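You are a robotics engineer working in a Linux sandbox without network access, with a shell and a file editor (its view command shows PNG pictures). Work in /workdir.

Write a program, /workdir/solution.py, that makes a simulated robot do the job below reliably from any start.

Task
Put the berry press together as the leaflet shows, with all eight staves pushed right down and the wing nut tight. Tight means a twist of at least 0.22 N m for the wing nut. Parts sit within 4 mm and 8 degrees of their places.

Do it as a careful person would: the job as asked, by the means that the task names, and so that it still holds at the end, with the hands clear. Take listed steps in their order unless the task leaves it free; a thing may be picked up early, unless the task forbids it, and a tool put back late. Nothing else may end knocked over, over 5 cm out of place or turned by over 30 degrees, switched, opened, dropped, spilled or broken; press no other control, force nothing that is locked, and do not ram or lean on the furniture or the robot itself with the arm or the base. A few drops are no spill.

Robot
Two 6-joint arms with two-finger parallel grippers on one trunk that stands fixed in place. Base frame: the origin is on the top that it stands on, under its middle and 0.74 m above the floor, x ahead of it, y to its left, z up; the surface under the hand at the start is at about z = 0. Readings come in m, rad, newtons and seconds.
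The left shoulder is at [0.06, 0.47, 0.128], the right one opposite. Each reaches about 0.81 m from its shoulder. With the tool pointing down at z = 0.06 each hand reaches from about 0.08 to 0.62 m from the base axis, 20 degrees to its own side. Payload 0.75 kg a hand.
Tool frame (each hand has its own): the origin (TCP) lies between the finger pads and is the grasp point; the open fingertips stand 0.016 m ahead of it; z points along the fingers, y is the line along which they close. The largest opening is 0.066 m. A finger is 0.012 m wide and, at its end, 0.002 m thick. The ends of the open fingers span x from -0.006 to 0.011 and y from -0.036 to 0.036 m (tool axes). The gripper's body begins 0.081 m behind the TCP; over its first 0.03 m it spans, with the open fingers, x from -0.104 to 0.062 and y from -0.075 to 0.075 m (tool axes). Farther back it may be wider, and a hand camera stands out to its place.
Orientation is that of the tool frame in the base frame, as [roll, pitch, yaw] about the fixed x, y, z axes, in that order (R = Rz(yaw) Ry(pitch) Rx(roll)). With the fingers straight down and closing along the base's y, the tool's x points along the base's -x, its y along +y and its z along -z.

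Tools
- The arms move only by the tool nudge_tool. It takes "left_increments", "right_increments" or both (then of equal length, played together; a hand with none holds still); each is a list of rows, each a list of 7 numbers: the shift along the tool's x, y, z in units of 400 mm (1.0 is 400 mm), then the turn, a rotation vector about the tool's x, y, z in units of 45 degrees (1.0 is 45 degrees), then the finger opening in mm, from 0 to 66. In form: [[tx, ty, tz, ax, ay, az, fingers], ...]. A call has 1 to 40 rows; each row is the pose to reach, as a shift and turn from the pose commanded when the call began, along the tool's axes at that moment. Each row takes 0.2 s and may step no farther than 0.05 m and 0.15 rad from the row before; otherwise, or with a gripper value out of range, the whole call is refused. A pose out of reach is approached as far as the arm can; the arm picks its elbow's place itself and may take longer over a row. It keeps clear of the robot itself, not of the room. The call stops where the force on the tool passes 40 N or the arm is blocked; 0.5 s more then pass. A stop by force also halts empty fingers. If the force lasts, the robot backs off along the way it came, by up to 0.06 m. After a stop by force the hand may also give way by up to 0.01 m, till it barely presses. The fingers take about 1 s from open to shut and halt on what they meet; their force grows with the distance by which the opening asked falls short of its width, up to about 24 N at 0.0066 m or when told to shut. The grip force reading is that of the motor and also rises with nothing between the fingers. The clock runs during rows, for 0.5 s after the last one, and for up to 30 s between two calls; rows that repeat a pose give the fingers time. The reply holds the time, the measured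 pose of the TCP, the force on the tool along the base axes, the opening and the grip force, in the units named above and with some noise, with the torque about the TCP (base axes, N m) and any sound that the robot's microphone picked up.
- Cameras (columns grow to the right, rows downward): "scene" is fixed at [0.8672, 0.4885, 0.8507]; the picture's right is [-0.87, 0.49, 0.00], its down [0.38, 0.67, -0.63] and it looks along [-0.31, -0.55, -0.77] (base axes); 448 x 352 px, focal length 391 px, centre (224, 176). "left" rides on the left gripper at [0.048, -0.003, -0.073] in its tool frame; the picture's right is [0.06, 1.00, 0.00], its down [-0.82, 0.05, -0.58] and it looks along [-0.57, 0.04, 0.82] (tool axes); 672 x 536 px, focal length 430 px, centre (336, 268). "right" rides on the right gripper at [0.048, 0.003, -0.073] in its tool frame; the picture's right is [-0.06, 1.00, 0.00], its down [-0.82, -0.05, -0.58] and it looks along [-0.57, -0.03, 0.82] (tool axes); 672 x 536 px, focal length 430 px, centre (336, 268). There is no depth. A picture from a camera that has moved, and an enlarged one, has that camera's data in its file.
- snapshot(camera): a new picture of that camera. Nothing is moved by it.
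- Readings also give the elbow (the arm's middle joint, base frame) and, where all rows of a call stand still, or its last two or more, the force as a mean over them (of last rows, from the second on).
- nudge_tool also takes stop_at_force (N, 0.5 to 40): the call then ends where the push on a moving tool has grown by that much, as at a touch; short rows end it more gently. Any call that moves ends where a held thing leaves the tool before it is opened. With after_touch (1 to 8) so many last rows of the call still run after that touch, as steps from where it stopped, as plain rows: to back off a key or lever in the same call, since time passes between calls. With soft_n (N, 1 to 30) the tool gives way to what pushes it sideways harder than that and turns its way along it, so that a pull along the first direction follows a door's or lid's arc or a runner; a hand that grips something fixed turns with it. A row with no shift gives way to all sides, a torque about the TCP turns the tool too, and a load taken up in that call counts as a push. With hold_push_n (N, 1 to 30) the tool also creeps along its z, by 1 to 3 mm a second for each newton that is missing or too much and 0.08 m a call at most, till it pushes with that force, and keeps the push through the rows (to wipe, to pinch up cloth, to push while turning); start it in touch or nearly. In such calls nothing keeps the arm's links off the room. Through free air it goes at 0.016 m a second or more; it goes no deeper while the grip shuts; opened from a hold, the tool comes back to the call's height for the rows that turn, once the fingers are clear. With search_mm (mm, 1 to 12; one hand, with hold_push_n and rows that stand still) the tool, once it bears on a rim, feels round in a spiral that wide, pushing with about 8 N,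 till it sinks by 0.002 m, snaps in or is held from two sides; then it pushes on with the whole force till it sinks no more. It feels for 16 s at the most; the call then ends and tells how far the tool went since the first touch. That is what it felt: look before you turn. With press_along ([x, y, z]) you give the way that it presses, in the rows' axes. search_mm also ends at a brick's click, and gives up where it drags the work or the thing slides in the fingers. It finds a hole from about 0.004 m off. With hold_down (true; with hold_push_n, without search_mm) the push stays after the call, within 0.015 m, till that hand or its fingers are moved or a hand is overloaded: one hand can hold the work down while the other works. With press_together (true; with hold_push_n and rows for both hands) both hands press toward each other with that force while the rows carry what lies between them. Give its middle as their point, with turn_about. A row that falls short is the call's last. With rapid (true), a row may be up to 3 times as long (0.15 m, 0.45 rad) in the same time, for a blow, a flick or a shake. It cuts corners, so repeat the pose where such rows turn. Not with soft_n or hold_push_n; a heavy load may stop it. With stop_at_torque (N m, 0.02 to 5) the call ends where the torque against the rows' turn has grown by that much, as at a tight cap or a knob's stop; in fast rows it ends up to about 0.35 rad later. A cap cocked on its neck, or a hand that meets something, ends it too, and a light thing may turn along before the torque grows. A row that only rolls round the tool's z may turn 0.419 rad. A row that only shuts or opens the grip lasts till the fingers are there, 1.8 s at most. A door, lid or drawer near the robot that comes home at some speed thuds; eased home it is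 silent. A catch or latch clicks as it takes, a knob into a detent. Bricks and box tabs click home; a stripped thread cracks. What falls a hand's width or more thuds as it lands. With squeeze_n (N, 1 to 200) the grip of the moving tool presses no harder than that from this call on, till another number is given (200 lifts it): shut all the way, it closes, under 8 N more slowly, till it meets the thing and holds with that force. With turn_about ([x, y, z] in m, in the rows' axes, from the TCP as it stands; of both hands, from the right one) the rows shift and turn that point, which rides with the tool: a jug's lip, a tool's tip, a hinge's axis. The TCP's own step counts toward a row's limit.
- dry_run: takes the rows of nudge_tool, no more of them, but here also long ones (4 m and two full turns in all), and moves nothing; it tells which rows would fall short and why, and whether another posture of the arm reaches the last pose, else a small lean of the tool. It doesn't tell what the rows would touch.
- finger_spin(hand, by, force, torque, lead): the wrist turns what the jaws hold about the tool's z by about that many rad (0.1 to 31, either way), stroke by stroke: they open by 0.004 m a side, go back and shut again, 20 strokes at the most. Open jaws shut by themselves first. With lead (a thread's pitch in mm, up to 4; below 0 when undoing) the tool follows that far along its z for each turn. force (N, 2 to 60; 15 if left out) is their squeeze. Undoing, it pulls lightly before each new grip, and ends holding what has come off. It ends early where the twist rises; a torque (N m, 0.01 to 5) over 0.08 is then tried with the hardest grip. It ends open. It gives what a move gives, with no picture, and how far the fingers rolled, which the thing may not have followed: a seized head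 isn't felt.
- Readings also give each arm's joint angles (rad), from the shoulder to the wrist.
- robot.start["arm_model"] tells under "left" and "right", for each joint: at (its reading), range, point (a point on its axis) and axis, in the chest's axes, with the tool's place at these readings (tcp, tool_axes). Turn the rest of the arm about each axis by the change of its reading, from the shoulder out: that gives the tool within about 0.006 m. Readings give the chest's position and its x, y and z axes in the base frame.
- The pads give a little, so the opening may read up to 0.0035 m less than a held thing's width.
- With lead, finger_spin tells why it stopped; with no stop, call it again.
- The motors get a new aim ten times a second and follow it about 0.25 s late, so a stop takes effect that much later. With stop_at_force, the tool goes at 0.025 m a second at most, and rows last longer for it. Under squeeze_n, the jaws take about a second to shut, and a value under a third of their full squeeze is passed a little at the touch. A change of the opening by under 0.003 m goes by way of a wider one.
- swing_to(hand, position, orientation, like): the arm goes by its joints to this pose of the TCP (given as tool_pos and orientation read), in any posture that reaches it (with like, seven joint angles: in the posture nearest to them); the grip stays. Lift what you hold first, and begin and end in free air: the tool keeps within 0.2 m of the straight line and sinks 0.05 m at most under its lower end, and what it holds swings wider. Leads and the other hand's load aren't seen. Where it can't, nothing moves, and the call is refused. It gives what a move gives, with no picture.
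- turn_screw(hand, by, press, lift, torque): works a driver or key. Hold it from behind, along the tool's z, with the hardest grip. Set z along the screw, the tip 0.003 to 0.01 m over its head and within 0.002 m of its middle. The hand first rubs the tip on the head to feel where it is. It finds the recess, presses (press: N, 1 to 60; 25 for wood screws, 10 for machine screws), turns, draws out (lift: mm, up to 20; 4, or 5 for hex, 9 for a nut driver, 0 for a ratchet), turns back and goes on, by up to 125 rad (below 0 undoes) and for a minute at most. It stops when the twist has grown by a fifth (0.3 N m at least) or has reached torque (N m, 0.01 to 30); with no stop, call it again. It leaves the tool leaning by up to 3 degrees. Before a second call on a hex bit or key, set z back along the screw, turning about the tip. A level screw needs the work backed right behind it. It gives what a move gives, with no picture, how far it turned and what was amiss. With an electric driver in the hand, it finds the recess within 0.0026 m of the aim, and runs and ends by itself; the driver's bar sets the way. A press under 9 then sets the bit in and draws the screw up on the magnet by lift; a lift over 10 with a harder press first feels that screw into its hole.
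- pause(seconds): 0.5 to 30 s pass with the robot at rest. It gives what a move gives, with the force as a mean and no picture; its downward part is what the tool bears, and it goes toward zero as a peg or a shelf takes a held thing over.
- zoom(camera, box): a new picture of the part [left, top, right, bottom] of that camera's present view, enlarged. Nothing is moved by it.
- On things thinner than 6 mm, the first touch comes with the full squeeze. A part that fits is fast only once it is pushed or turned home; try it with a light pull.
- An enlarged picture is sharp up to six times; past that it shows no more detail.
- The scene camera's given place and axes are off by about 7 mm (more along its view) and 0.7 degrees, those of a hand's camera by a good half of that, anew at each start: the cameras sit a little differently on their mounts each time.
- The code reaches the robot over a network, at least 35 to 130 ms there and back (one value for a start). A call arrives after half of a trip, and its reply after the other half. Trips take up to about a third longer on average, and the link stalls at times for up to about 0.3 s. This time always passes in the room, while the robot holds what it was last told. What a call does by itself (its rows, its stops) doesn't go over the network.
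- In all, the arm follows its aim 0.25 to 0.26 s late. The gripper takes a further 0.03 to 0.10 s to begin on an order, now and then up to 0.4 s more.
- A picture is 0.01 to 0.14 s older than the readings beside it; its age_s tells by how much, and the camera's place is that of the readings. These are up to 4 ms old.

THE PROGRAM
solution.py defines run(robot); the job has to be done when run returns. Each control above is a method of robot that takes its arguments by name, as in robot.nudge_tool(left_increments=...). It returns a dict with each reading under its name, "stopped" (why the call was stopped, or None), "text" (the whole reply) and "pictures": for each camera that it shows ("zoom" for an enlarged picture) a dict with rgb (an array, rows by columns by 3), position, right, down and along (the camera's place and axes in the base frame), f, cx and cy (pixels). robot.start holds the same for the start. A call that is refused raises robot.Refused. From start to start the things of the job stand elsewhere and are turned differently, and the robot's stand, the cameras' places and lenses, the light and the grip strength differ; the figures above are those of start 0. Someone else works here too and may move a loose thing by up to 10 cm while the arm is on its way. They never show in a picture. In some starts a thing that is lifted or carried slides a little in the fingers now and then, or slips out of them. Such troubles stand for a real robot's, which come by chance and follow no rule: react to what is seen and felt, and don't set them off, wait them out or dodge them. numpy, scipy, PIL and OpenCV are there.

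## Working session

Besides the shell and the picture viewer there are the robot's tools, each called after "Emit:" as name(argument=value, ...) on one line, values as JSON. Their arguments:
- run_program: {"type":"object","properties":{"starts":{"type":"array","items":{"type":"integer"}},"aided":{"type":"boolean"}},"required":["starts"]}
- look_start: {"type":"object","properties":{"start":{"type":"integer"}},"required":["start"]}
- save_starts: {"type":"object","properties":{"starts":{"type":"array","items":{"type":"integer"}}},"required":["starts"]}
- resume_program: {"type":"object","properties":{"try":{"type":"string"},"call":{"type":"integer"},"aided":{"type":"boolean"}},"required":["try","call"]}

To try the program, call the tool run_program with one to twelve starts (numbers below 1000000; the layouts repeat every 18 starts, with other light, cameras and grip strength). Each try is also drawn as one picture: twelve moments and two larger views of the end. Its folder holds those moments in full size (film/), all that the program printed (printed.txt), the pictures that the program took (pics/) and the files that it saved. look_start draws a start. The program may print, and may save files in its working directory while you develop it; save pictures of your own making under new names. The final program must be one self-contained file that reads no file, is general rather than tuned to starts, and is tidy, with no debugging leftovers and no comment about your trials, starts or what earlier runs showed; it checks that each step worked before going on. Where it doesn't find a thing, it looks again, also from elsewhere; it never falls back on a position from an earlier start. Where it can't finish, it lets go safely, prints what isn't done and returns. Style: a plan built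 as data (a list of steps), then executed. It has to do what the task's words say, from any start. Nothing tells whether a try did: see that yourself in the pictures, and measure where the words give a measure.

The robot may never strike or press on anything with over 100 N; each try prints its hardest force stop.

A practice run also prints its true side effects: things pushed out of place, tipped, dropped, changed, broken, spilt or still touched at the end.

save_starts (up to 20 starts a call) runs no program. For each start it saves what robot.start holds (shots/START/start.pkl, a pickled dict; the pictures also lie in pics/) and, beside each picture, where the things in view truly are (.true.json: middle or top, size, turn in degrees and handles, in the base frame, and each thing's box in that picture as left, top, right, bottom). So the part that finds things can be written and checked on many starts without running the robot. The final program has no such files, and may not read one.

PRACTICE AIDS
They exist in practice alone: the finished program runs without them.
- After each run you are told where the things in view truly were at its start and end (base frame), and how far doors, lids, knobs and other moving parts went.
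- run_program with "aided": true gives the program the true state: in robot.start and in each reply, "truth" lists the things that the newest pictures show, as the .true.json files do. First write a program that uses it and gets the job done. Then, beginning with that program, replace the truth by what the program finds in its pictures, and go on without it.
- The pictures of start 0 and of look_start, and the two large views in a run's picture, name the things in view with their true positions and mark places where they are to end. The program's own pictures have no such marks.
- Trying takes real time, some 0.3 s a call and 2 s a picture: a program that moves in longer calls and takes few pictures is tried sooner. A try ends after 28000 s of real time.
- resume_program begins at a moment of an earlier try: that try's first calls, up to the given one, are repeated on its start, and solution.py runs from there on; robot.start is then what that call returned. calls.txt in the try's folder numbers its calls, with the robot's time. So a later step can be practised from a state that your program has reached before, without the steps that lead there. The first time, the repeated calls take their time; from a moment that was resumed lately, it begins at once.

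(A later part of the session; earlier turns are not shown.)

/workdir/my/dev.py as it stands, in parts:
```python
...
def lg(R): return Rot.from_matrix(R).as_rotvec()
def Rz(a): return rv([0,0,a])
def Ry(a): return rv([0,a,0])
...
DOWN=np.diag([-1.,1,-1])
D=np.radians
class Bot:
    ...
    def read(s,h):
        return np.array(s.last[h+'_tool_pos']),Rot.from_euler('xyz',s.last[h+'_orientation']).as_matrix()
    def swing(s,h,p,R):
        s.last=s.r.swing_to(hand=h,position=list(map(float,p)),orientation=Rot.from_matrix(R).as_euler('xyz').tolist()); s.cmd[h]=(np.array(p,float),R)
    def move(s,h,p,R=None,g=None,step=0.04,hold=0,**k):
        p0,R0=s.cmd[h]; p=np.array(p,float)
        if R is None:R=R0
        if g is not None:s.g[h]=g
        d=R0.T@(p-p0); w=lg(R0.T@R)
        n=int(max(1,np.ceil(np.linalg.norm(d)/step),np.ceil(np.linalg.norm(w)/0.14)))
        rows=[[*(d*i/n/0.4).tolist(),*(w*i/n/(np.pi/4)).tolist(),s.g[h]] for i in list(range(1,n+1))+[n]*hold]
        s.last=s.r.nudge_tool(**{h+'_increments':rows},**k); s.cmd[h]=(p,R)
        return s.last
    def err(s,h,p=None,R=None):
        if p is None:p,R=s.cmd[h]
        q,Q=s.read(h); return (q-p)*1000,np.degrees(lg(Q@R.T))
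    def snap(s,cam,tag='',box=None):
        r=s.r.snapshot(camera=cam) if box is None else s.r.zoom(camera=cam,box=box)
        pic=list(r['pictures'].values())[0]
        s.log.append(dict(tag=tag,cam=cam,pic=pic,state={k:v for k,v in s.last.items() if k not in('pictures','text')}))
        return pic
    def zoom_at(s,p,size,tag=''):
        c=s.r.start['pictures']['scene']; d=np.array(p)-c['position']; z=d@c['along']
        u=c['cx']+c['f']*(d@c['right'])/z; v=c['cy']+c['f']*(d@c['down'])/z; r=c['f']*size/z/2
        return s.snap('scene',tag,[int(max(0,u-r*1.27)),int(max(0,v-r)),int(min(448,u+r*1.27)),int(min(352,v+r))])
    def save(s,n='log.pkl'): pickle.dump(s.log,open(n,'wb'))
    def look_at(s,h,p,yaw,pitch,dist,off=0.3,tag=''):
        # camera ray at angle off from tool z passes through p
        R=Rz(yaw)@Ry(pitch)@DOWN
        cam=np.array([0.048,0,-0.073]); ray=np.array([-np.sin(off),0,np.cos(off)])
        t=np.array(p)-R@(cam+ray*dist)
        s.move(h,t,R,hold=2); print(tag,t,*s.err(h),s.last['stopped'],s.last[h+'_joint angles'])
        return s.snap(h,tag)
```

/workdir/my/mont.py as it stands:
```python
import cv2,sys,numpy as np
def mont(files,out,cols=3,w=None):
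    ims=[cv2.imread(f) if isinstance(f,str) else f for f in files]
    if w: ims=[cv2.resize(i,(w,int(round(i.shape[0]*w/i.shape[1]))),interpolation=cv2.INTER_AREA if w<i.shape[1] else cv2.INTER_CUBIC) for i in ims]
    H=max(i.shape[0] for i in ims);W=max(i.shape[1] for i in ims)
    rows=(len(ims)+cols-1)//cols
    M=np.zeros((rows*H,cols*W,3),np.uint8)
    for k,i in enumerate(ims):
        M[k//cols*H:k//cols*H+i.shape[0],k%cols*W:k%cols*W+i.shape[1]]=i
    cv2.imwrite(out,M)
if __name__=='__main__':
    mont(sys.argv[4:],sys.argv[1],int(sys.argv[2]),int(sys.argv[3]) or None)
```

View /workdir/my/a.png

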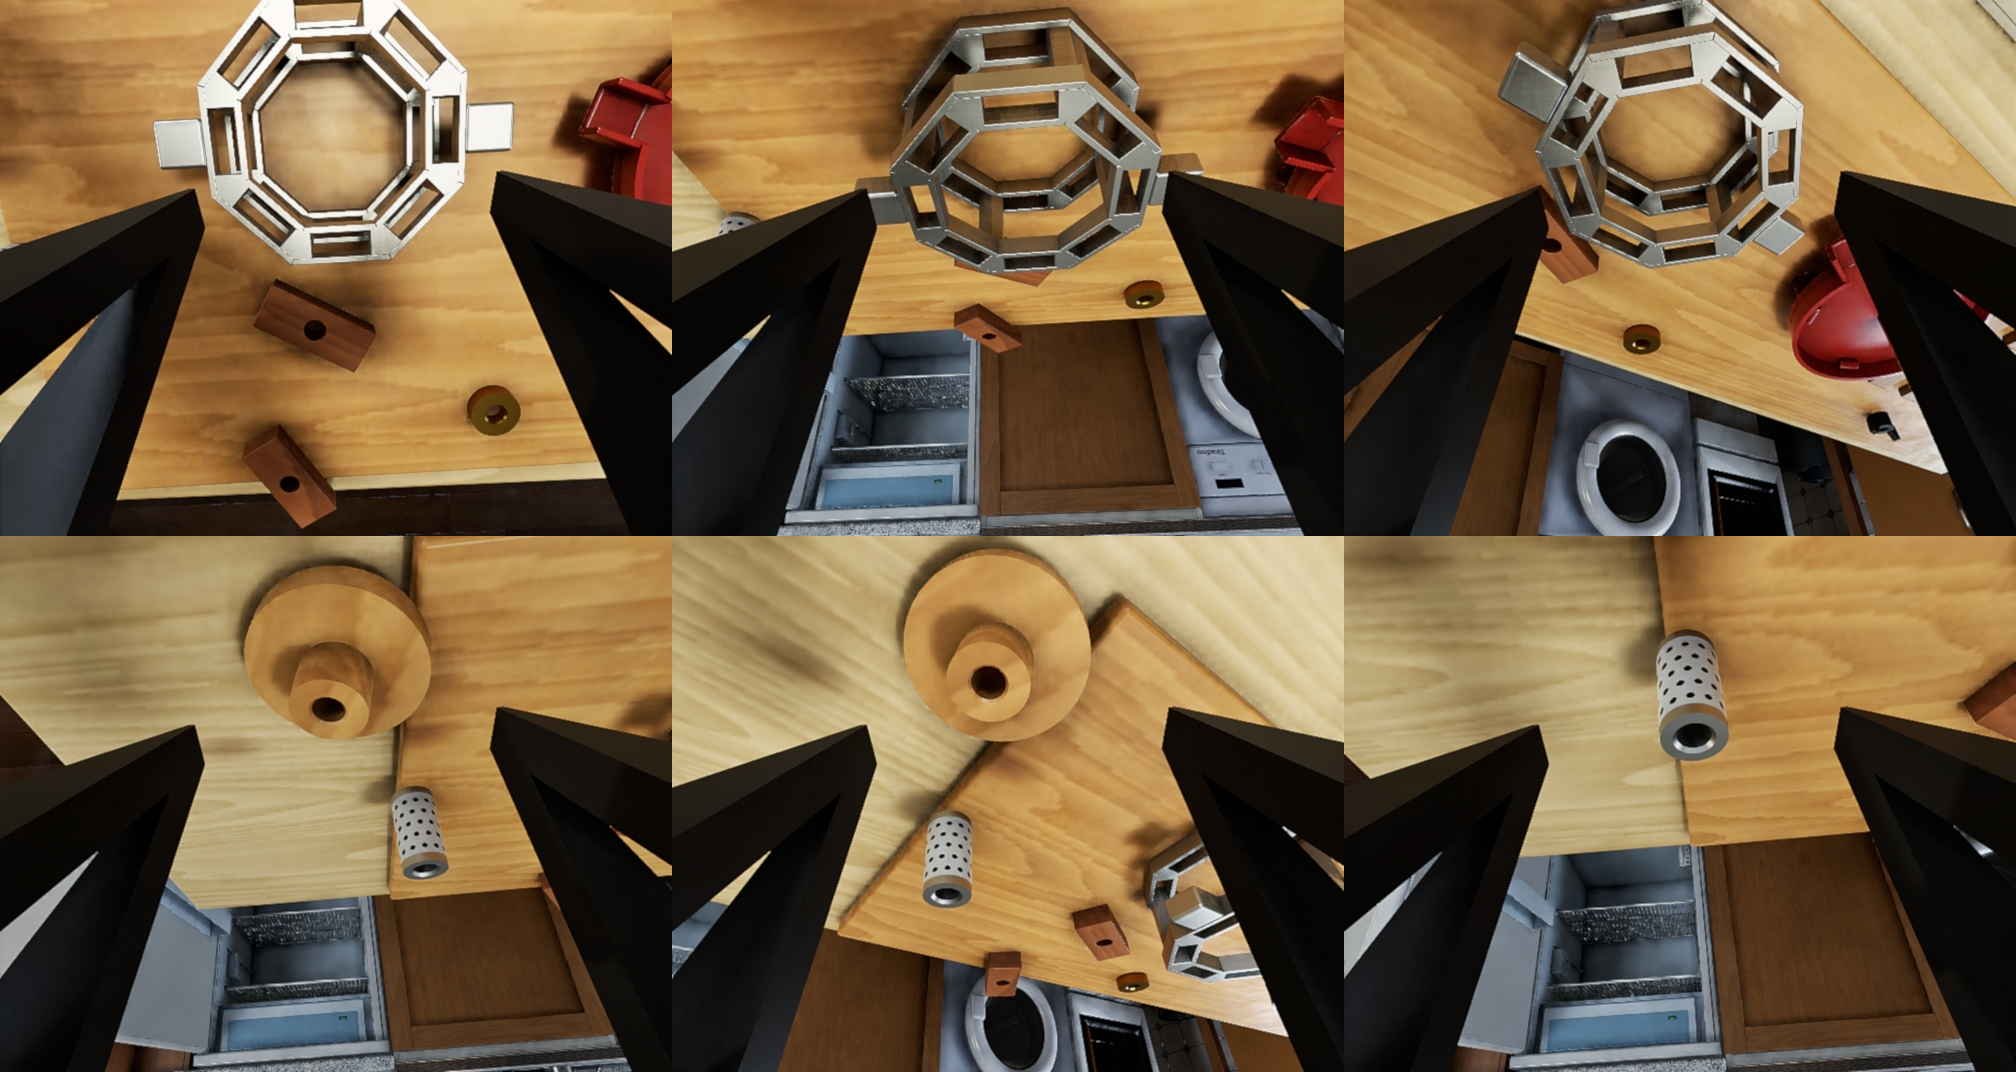

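```bash
cd /workdir; cat > my/kin.py <<'E'
import numpy as np
from dev import rv,lg,Rx,Ry,Rz,DOWN
SIDE={'left':1,'right':-1}
UP=np.hypot(.06,.3); BEND=np.arctan2(.06,.3); FORE=.3; HAND=.1997
LO=np.array([-3.05,-1.81,.035,-3.05,-1.83,-3.05]);HI=np.array([3.05,1.22,3.1,3.05,2.199,3.05])
def shoulder(h): return np.array([.06,.47*SIDE[h],.128])
def fk(h,q):
    s=SIDE[h]
    A=Rz(-s*q[0]); e=shoulder(h)+A@Ry(q[1]+BEND)@[0,0,UP]
    B=A@Ry(q[1]+q[2]); w=e+B@[0,0,FORE]
    R=B@Rz(-s*q[3])@Ry(q[4])@Rz(-s*q[5])
    return w+R[:,2]*HAND,R,e,w
def ik(h,p,R):
    s=SIDE[h]; w=p-R[:,2]*HAND-shoulder(h)
    r=np.hypot(w[0],w[1]); d=np.linalg.norm(w); hd=np.arctan2(w[1],w[0])
    c=(d*d-UP**2-FORE**2)/(2*UP*FORE)
    if abs(c)>1: return []
    g=np.arccos(c); a=np.arctan2(r,w[2])-np.arctan2(FORE*np.sin(g),UP+FORE*np.cos(g))
    q1,q2,q3=-s*hd,a-BEND,g+BEND
    M=(Rz(hd)@Ry(q2+q3)).T@R
    out=[]
    for sg in(1,-1):
        b=sg*np.arccos(np.clip(M[2,2],-1,1)); u=np.arctan2(sg*M[1,2],sg*M[0,2]); v=np.arctan2(sg*M[2,1],-sg*M[2,0])
        q=np.array([q1,q2,q3,-s*u,b,-s*v])
        if np.all(q>LO)&np.all(q<HI): out.append(q)
    return out
E
python3 -c "
import pickle,sys; sys.path.insert(0,'my')
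from dev import *; from kin import *
L=pickle.load(open('runs/005_start12/log.pkl','rb'))
for l in L[::4]:
    h=l['cam'] if l['cam']!='scene' else 'left'; s=l['state']; q=np.delete(s[h+'_joint angles'],2)
    p,R,e,w=fk(h,q); Rr=Rot.from_euler('xyz',s[h+'_orientation']).as_matrix()
    print(h,(p-s[h+'_tool_pos'])*1000,np.degrees(lg(R@Rr.T)),(e-s[h+'_elbow'])*1000, [np.abs(x-q).max().round(3) for x in ik(h,np.array(s[h+'_tool_pos']),Rr)])
    if l['cam']!='scene':
        c=l['pic']; print('    cam',Rr.T@(c['position']-s[h+'_tool_pos']),Rr.T@c['right'],Rr.T@c['along'])
"
```

```text
right [ 0.3027  0.5274 -0.1566] [ 0.0488 -0.0044  0.0839] [-1.3332 -0.6141  0.869 ] [np.float64(0.005)]
    cam [ 0.0471  0.0032 -0.0723] [-0.0604  0.9982 -0.0004] [-0.5748 -0.0344  0.8176]
right [ 0.153   0.4125 -0.2804] [0.0587 0.0933 0.1137] [ 2.8605 -1.7969  0.6478] [np.float64(0.002)]
    cam [ 0.047   0.003  -0.0722] [-0.0599  0.9982 -0.0003] [-0.5743 -0.0341  0.8179]
right [ 0.3011 -0.2604  0.1704] [ 0.075   0.0393 -0.0098] [-2.0657  1.5213 -0.7469] [np.float64(0.006)]
    cam [ 0.0469  0.0031 -0.0724] [-0.0607  0.9982 -0.0014] [-0.5748 -0.0339  0.8176]
right [ 0.0649 -0.0352  0.1512] [ 0.0463 -0.0304  0.0067] [2.324  1.2761 0.3843] [np.float64(0.001)]
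    cam [ 0.0471  0.0032 -0.0719] [-0.0615  0.9981 -0.0005] [-0.5747 -0.0349  0.8176]
left [ 0.4788 -0.535   0.0676] [-0.0681 -0.1036 -0.0773] [-1.4585 -2.1466  0.5128] [np.float64(0.02)]
    cam [ 0.0466 -0.004  -0.0697] [ 0.0593  0.9982 -0.0042] [-0.571   0.0373  0.8201]
left [ 0.9541 -0.3805  0.1637] [-0.0705 -0.0167 -0.0284] [-2.08   -1.3366 -3.2117] [np.float64(0.005)]
    cam [ 0.0485 -0.003  -0.0738] [0.0599 0.9982 0.0014] [-0.574   0.0334  0.8182]
left [ 0.4161  0.4616 -0.0843] [-0.0183  0.0748  0.0826] [-1.5547 -0.1318  1.7619] [np.float64(0.002)]
    cam [ 0.0485 -0.0029 -0.0736] [0.0597 0.9982 0.0002] [-0.5746  0.0342  0.8177]
left [ 0.2425 -0.3732  0.1052] [-0.0272  0.04   -0.0478] [2.619  0.3    1.1213] [np.float64(0.002)]
    cam [ 0.0483 -0.003  -0.0735] [0.0586 0.9983 0.0006] [-0.5749  0.0332  0.8176]
left [-0.2094  0.2098 -0.3378] [ 0.1865  0.0476 -0.0532] [-1.5716 -0.4676 -2.1442] [np.float64(0.002), np.float64(3.274)]
    cam [ 0.0473 -0.0026 -0.0742] [0.0587 0.9983 0.0018] [-0.5746  0.0323  0.8179]
left [0.4749 0.029  0.1395] [-0.0328 -0.0768  0.0637] [-0.0309 -0.8398  2.2259] [np.float64(0.001)]
left [ 0.2533 -0.1439  0.085 ] [-0.0353  0.0722 -0.0591] [ 0.1833 -0.3828  2.3078] [np.float64(0.002)]
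    cam [ 0.0484 -0.0029 -0.0739] [0.0594 0.9982 0.0005] [-0.5751  0.0338  0.8174]
```

View /workdir/my/b.png

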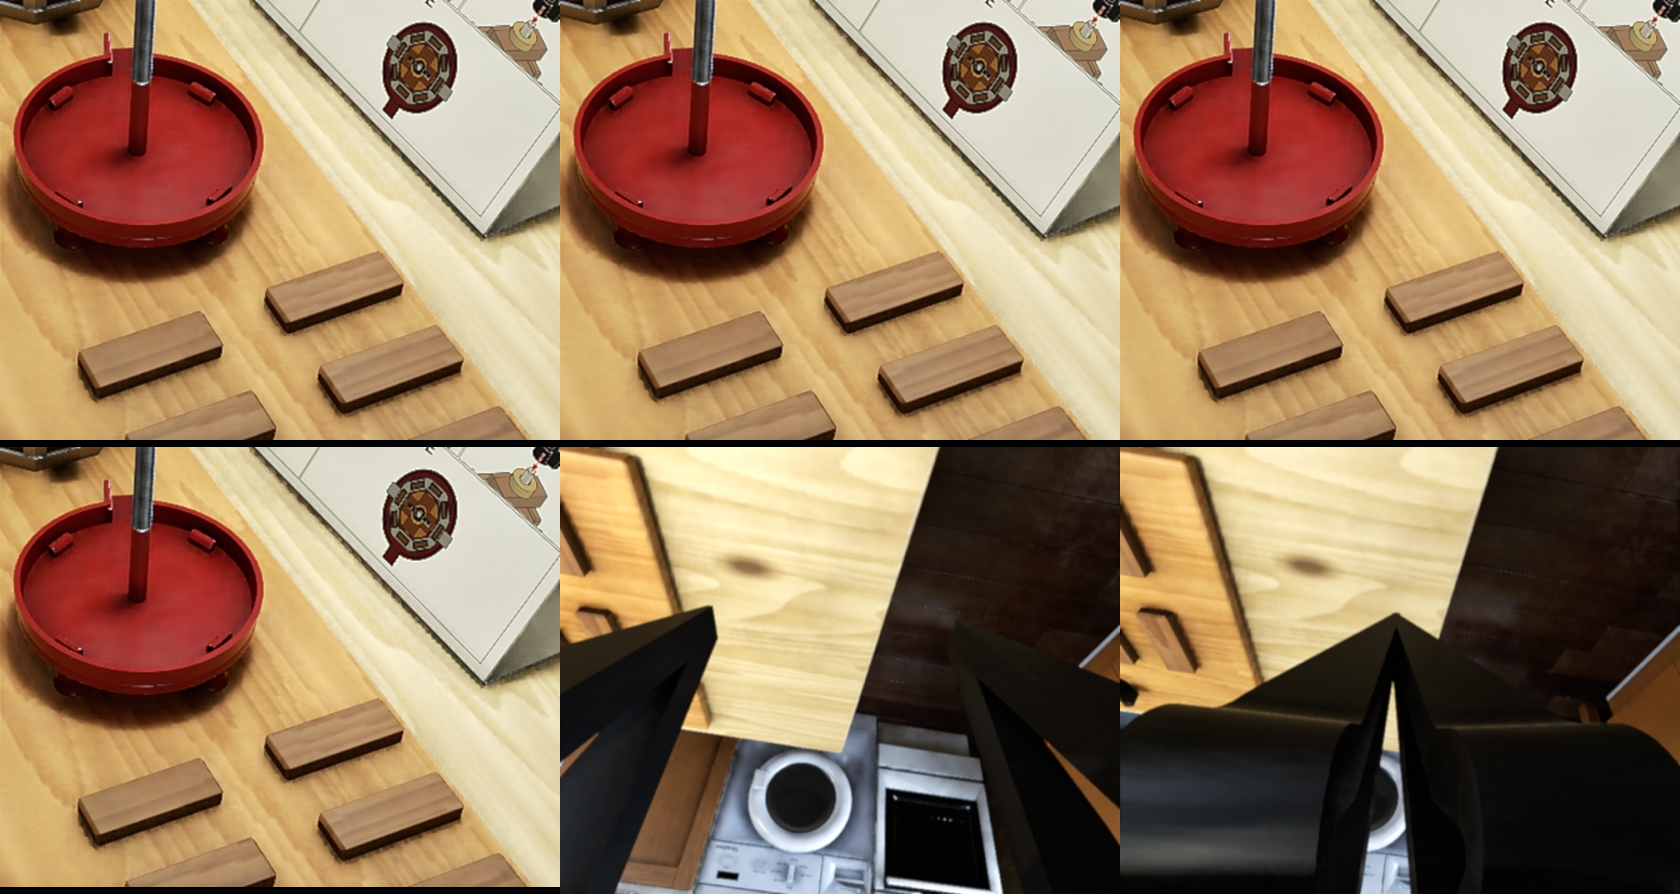

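```bash
cd /workdir; python3 - <<'E'
s=open('my/dev.py').read()
s=s.replace("        d=R0.T@(p-p0); w=lg(R0.T@R)\n","        import kin\n        if not kin.ik(h,p,R): print('UNREACHABLE',p); return None\n        d=R0.T@(p-p0); w=lg(R0.T@R)\n")
s=s.replace("        s.move(h,t,R,hold=2); print(tag","        if s.move(h,t,R,hold=2) is None: return\n        print(tag")
s+='''
def tool(heading,tilt,roll=0): return Rz(heading)@Ry(-tilt)@DOWN@Rz(roll)
def truth(r):
    T={}
    for t in r['truth']: T.setdefault(t['name'],[]).append(t)
    return T
'''
open('my/dev.py','w').write(s)
E
cat > solution.py <<'E'
import sys; sys.path.insert(0,'/workdir/my')
from dev import *
def run(robot):
    b=Bot(robot)
    T={k:[np.array(t['centre']) for t in v] for k,v in truth(robot.start).items()}
    b.swing('left',[0.42,0.25,0.25],DOWN); b.swing('right',[0.42,-0.25,0.28],DOWN)
    for name,h in [('pressing block','right'),('thrust collar','right'),('wing nut','left'),('oak stave','left')]:
        p=T[name][0]
        for yaw,pitch in [(0,0.0),(0.0,-0.4),(0.7,-0.3),(-0.7,-0.3),(0,-0.8)]:
            b.look_at(h,p,yaw+(0.5 if h=='right' else -0.5),pitch,0.17,tag=name)
        b.swing(h,[0.42,0.3 if h=='left' else -0.3,0.25],DOWN)
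    for n in ('wing nut','oak stave','thrust collar','drain tube','pressing plate'): b.zoom_at(T[n][0],0.12,n)
    p=np.array([0.478,-0.022,0.05])
    for yaw,pitch in [(-0.8,0.0),(-0.8,-0.4),(0.,-0.3),(-1.5,-0.3),(-0.8,-0.8)]:
        b.look_at('left',p,yaw,pitch,0.30,tag='pan')
    b.move('left',[0.5,0.2,0.2],DOWN)
    for yaw in (0,0.8,1.6,-0.8):
        b.move('left',[0.5,0.25,0.12],Rz(yaw)@DOWN)
        b.zoom_at([0.5,0.25,0.19],0.2,'gripper')
    b.move('left',[0.45,0.2,0.2],DOWN)
    R=tool(D(-50),D(65)); p=np.array([0.478,-0.022,0.15])
    b.move('left',p-R[:,2]*0.08,R); b.snap('left','approach')
    b.move('left',p,R,hold=2); b.snap('left','approach')
    b.move('left',p,R,g=0,hold=6); b.snap('left','grip'); print(b.last['left_gripper_width'],b.last['left_contact_force'],*b.err('left'))
    b.move('left',p+[0,0,0.06],R,step=0.01,hold=3); b.snap('left','lift'); print(b.last['left_gripper_width'],b.last['left_contact_force'],*b.err('left'),b.last['stopped'],truth(b.last)['press pan'])
    b.zoom_at([0.478,-0.022,0.12],0.25,'lift')
    b.move('left',p+[0.12,0.02,0.06],R,step=0.01,hold=3);print(b.last['left_gripper_width'],b.last['left_contact_force'],*b.err('left'),b.last['stopped'],truth(b.last)['press pan'])
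    b.move('left',p+[0.12,0.02,0.0],R,step=0.01,hold=3);print(b.last['left_gripper_width'],b.last['left_contact_force'],*b.err('left'),b.last['stopped'],truth(b.last)['press pan'])
    b.move('left',b.cmd['left'][0],g=66,hold=5)
    b.move('left',b.cmd['left'][0]-R[:,2]*0.08)
    b.save()
E
```

```text
(no output)
```

Emit:
run_program(starts=[12], aided=true)

```text
start 12: the program ran to its end; ended at 89 s after 68 calls; force stops 0; side effects: none; picture: runs/006_start12/film.png
truly, at the start (base frame, m): press pan middle [0.474, -0.033, 0.1], turned -20.0 degrees; stave cage middle [0.455, -0.251, 0.044], turned 91.0 degrees; oak stave middle [0.529, 0.11, 0.02], turned 1.0 degrees; oak stave middle [0.528, 0.172, 0.02], turned 1.0 degrees; oak stave middle [0.526, 0.234, 0.02], turned 1.0 degrees; oak stave middle [0.525, 0.296, 0.02], turned 1.0 degrees; oak stave middle [0.409, 0.108, 0.02], turned 1.0 degrees; oak stave middle [0.408, 0.17, 0.02], turned 1.0 degrees; oak stave middle [0.407, 0.232, 0.02], turned 1.0 degrees; oak stave middle [0.405, 0.294, 0.02], turned 1.0 degrees; drain tube middle [0.522, -0.447, 0.039], turned 54.0 degrees; pressing plate middle [0.415, -0.49, 0.025], turned -23.0 degrees; pressing block middle [0.569, -0.267, 0.022], turned -119.0 degrees; pressing block middle [0.683, -0.291, 0.022], turned -148.0 degrees; thrust collar middle [0.639, -0.147, 0.019], turned 150.0 degrees; wing nut middle [0.622, 0.202, 0.028], turned 91.0 degrees
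truly, at the end (base frame, m): press pan middle [0.57, -0.018, 0.1], turned -21.0 degrees; stave cage middle [0.433, -0.262, 0.044], turned 85.0 degrees; oak stave middle [0.529, 0.11, 0.02], turned -177.0 degrees; oak stave middle [0.528, 0.172, 0.02], turned -177.0 degrees; oak stave middle [0.527, 0.234, 0.02], turned -177.0 degrees; oak stave middle [0.526, 0.296, 0.02], turned -177.0 degrees; oak stave middle [0.409, 0.108, 0.02], turned -177.0 degrees; oak stave middle [0.408, 0.17, 0.02], turned -177.0 degrees; oak stave middle [0.407, 0.232, 0.02], turned -177.0 degrees; oak stave middle [0.406, 0.294, 0.02], turned -177.0 degrees; drain tube middle [0.522, -0.447, 0.039], turned 54.0 degrees; pressing plate middle [0.415, -0.49, 0.025], turned -23.0 degrees; pressing block middle [0.569, -0.267, 0.022], turned -119.0 degrees; pressing block middle [0.683, -0.291, 0.022], turned -148.0 degrees; thrust collar middle [0.639, -0.147, 0.019], turned 150.0 degrees; wing nut middle [0.622, 0.202, 0.028], turned 91.0 degrees
 0.014]
UNREACHABLE [ 0.6287 -0.1736  0.1038]
UNREACHABLE [ 0.611  -0.1413  0.1038]
thrust collar [ 0.5813 -0.1785  0.0797] [ -1.646   -3.5035 -22.1848] [-1.2731  2.3078 -0.2688] None [0.51, 0.522, 0.0, 1.593, -0.035, 0.274, 0.042]
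UNREACHABLE [0.62   0.2031 0.1174]
wing nut [0.5896 0.2197 0.1095] [ -6.336    1.4195 -11.4778] [0.9898 1.4182 0.2152] None [0.438, 0.578, 0.0, 1.203, 0.021, 0.993, -0.068]
wing nut [0.594  0.1963 0.1128] [ -2.7092   0.974  -10.4525] [ 0.6488  1.1225 -0.1103] None [0.539, 0.799, 0.0, 0.771, -0.202, 1.374, 0.754]
wing nut [0.6117 0.2286 0.1128] [-2.451   1.9809 -9.3525] [0.6331 1.0509 0.2579] None [0.337, 0.841, 0.0, 0.689, 0.223, 1.436, -0.867]
wing nut [0.5643 0.2335 0.0887] [ -2.546    1.0035 -19.3848] [0.8301 2.0919 0.044 ] None [0.417, 0.389, 0.0, 1.778, 0.278, 0.223, -0.328]
UNREACHABLE [0.527  0.1111 0.1094]
oak stave [0.4966 0.1277 0.1015] [-2.836   2.0195 -9.0778] [0.6658 1.3989 0.1035] None [0.691, 0.485, 0.0, 1.379, -0.086, 0.913, 0.232]
oak stave [0.501  0.1043 0.1048] [-1.6092  2.174  -9.3525] [ 0.6834  0.9529 -0.2809] None [0.775, 0.709, 0.0, 0.965, -0.251, 1.325, 1.012]
oak stave [0.5187 0.1366 0.1048] [-2.051   2.5809 -8.3525] [ 0.9494  0.8769 -0.0026] None [0.567, 0.623, 0.0, 1.112, 0.183, 1.19, -0.682]
oak stave [0.4713 0.1415 0.0807] [ -0.446    2.8035 -17.7848] [1.4834 1.2096 0.1626] None [0.737, 0.33, 0.0, 1.911, -0.873, 0.23, 1.025]
UNREACHABLE [0.4497 0.0072 0.2636]
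pan [0.394  0.0645 0.2309] [-1.8585  0.9676 -9.6073] [1.004  0.8577 0.0579] None [0.897, 0.319, 0.0, 1.21, -0.04, 1.239, 0.105]
UNREACHABLE [ 0.376 -0.022  0.242]
UNREACHABLE [0.4708 0.0797 0.242 ]
pan [0.3515 0.1082 0.1697] [ -0.4106  -0.5384 -14.2523] [1.1544 1.0318 0.0879] None [0.935, -0.012, 0.0, 2.032, -0.269, 0.367, 0.347]
0.012 [-4.3, 3.7, 3.5] [-11.6  -7.1 -11.5] [ 1.4804  0.1131 -1.3541]
0.0116 [9.0, -13.5, -21.0] [-11.2  -4.6 -69. ] [ 5.8263  3.7652 -1.3955] None [{'name': 'press pan', 'centre': [0.47, -0.031, 0.1], 'size': [0.154, 0.177, 0.171], 'yaw': -22.0, 'tilt': 0, 'foot_top_z': [0.014, 0.186]}]
0.0076 [-22.1, 11.7, -10.8] [-18.8 -13.7 -41.8] [ 3.6897  2.5839 -2.3768] None [{'name': 'press pan', 'centre': [0.571, -0.008, 0.104], 'size': [0.154, 0.177, 0.171], 'yaw': -28.0, 'tilt': 3, 'foot_top_z': [0.012, 0.196]}]
0.0074 [-1.4, -4.8, 12.5] [-25.6 -28.9  15.1] [ 0.0749 -2.299  -3.8094] None [{'name': 'press pan', 'centre': [0.57, -0.018, 0.1], 'size': [0.154, 0.177, 0.171], 'yaw': -21.0, 'tilt': 0, 'foot_top_z': [0.014, 0.185]}]
```

```bash
cd /workdir; head -12 runs/006_start12/printed.txt; python3 -c "
import pickle,sys; sys.path.insert(0,'my')
from mont import mont
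L=pickle.load(open('runs/006_start12/log.pkl','rb'))
print([(i,l['tag'],l['cam'][0]) for i,l in enumerate(L)])
print([(i,[t['centre'] for t in l['state']['truth'] if t['name']=='stave cage']) for i,l in enumerate(L[:8])])
g=lambda tag,cam=None:[l['pic']['rgb'][...,::-1] for l in L if l['tag']==tag and (cam is None or l['cam']==cam)]
mont([l['pic']['rgb'][...,::-1] for l in L if l['cam']=='scene'][:9],'my/a.png',3)
mont(g('wing nut','left')[:2]+g('oak stave','left')[:1]+g('pan')[:2]+g('grip'),'my/b.png',3,560)
"
```

```text
pressing block [ 0.567  -0.2681  0.1114] [-4.6356 -0.0268 -8.0072] [-0.6311  1.3525 -0.2537] None [0.382, 0.742, 0.0, 0.846, -0.002, 1.578, -0.113]
pressing block [ 0.5366 -0.2847  0.1035] [ -1.836    0.9805 -16.8778] [-0.9021  2.0533 -0.0042] None [0.353, 0.365, 0.0, 1.593, 0.075, 0.827, -0.19]
pressing block [ 0.5587 -0.2936  0.1068] [-3.651  -0.5809 -8.5525] [-0.4599  1.3359 -0.1012] None [0.251, 0.522, 0.0, 1.279, 0.258, 1.197, -1.023]
pressing block [ 0.541  -0.2613  0.1068] [-3.7092 -3.174  -8.7525] [-0.4867  1.0906  0.1025] None [0.476, 0.463, 0.0, 1.379, -0.208, 1.093, 0.749]
pressing block [ 0.5113 -0.2985  0.0827] [ 0.954   6.1965 -0.6848] [ 1.2076  0.76   -0.6817] None [0.316, 0.183, 0.0, 2.077, 0.984, 0.168, -1.08]
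UNREACHABLE [ 0.637  -0.1481  0.1084]
thrust collar [ 0.6066 -0.1647  0.1005] [ -3.936   -4.0195 -10.0778] [-0.7029  1.2482 -0.2613] None [0.508, 0.756, 0.0, 0.913, -0.005, 1.098, 0.014]
UNREACHABLE [ 0.6287 -0.1736  0.1038]
UNREACHABLE [ 0.611  -0.1413  0.1038]
thrust collar [ 0.5813 -0.1785  0.0797] [ -1.646   -3.5035 -22.1848] [-1.2731  2.3078 -0.2688] None [0.51, 0.522, 0.0, 1.593, -0.035, 0.274, 0.042]
UNREACHABLE [0.62   0.2031 0.1174]
wing nut [0.5896 0.2197 0.1095] [ -6.336    1.4195 -11.4778] [0.9898 1.4182 0.2152] None [0.438, 0.578, 0.0, 1.203, 0.021, 0.993, -0.068]
[(0, 'pressing block', 'r'), (1, 'pressing block', 'r'), (2, 'pressing block', 'r'), (3, 'pressing block', 'r'), (4, 'pressing block', 'r'), (5, 'thrust collar', 'r'), (6, 'thrust collar', 'r'), (7, 'wing nut', 'l'), (8, 'wing nut', 'l'), (9, 'wing nut', 'l'), (10, 'wing nut', 'l'), (11, 'oak stave', 'l'), (12, 'oak stave', 'l'), (13, 'oak stave', 'l'), (14, 'oak stave', 'l'), (15, 'wing nut', 's'), (16, 'oak stave', 's'), (17, 'thrust collar', 's'), (18, 'drain tube', 's'), (19, 'pressing plate', 's'), (20, 'pan', 'l'), (21, 'pan', 'l'), (22, 'gripper', 's'), (23, 'gripper', 's'), (24, 'gripper', 's'), (25, 'gripper', 's'), (26, 'approach', 'l'), (27, 'approach', 'l'), (28, 'grip', 'l'), (29, 'lift', 'l'), (30, 'lift', 's')]
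[(0, [[0.455, -0.251, 0.044]]), (1, [[0.455, -0.251, 0.044]]), (2, [[0.453, -0.252, 0.044]]), (3, [[0.453, -0.252, 0.044]]), (4, [[0.436, -0.262, 0.044]]), (5, [[0.433, -0.262, 0.044]]), (6, [[0.433, -0.262, 0.044]]), (7, [[0.433, -0.262, 0.044]])]
```

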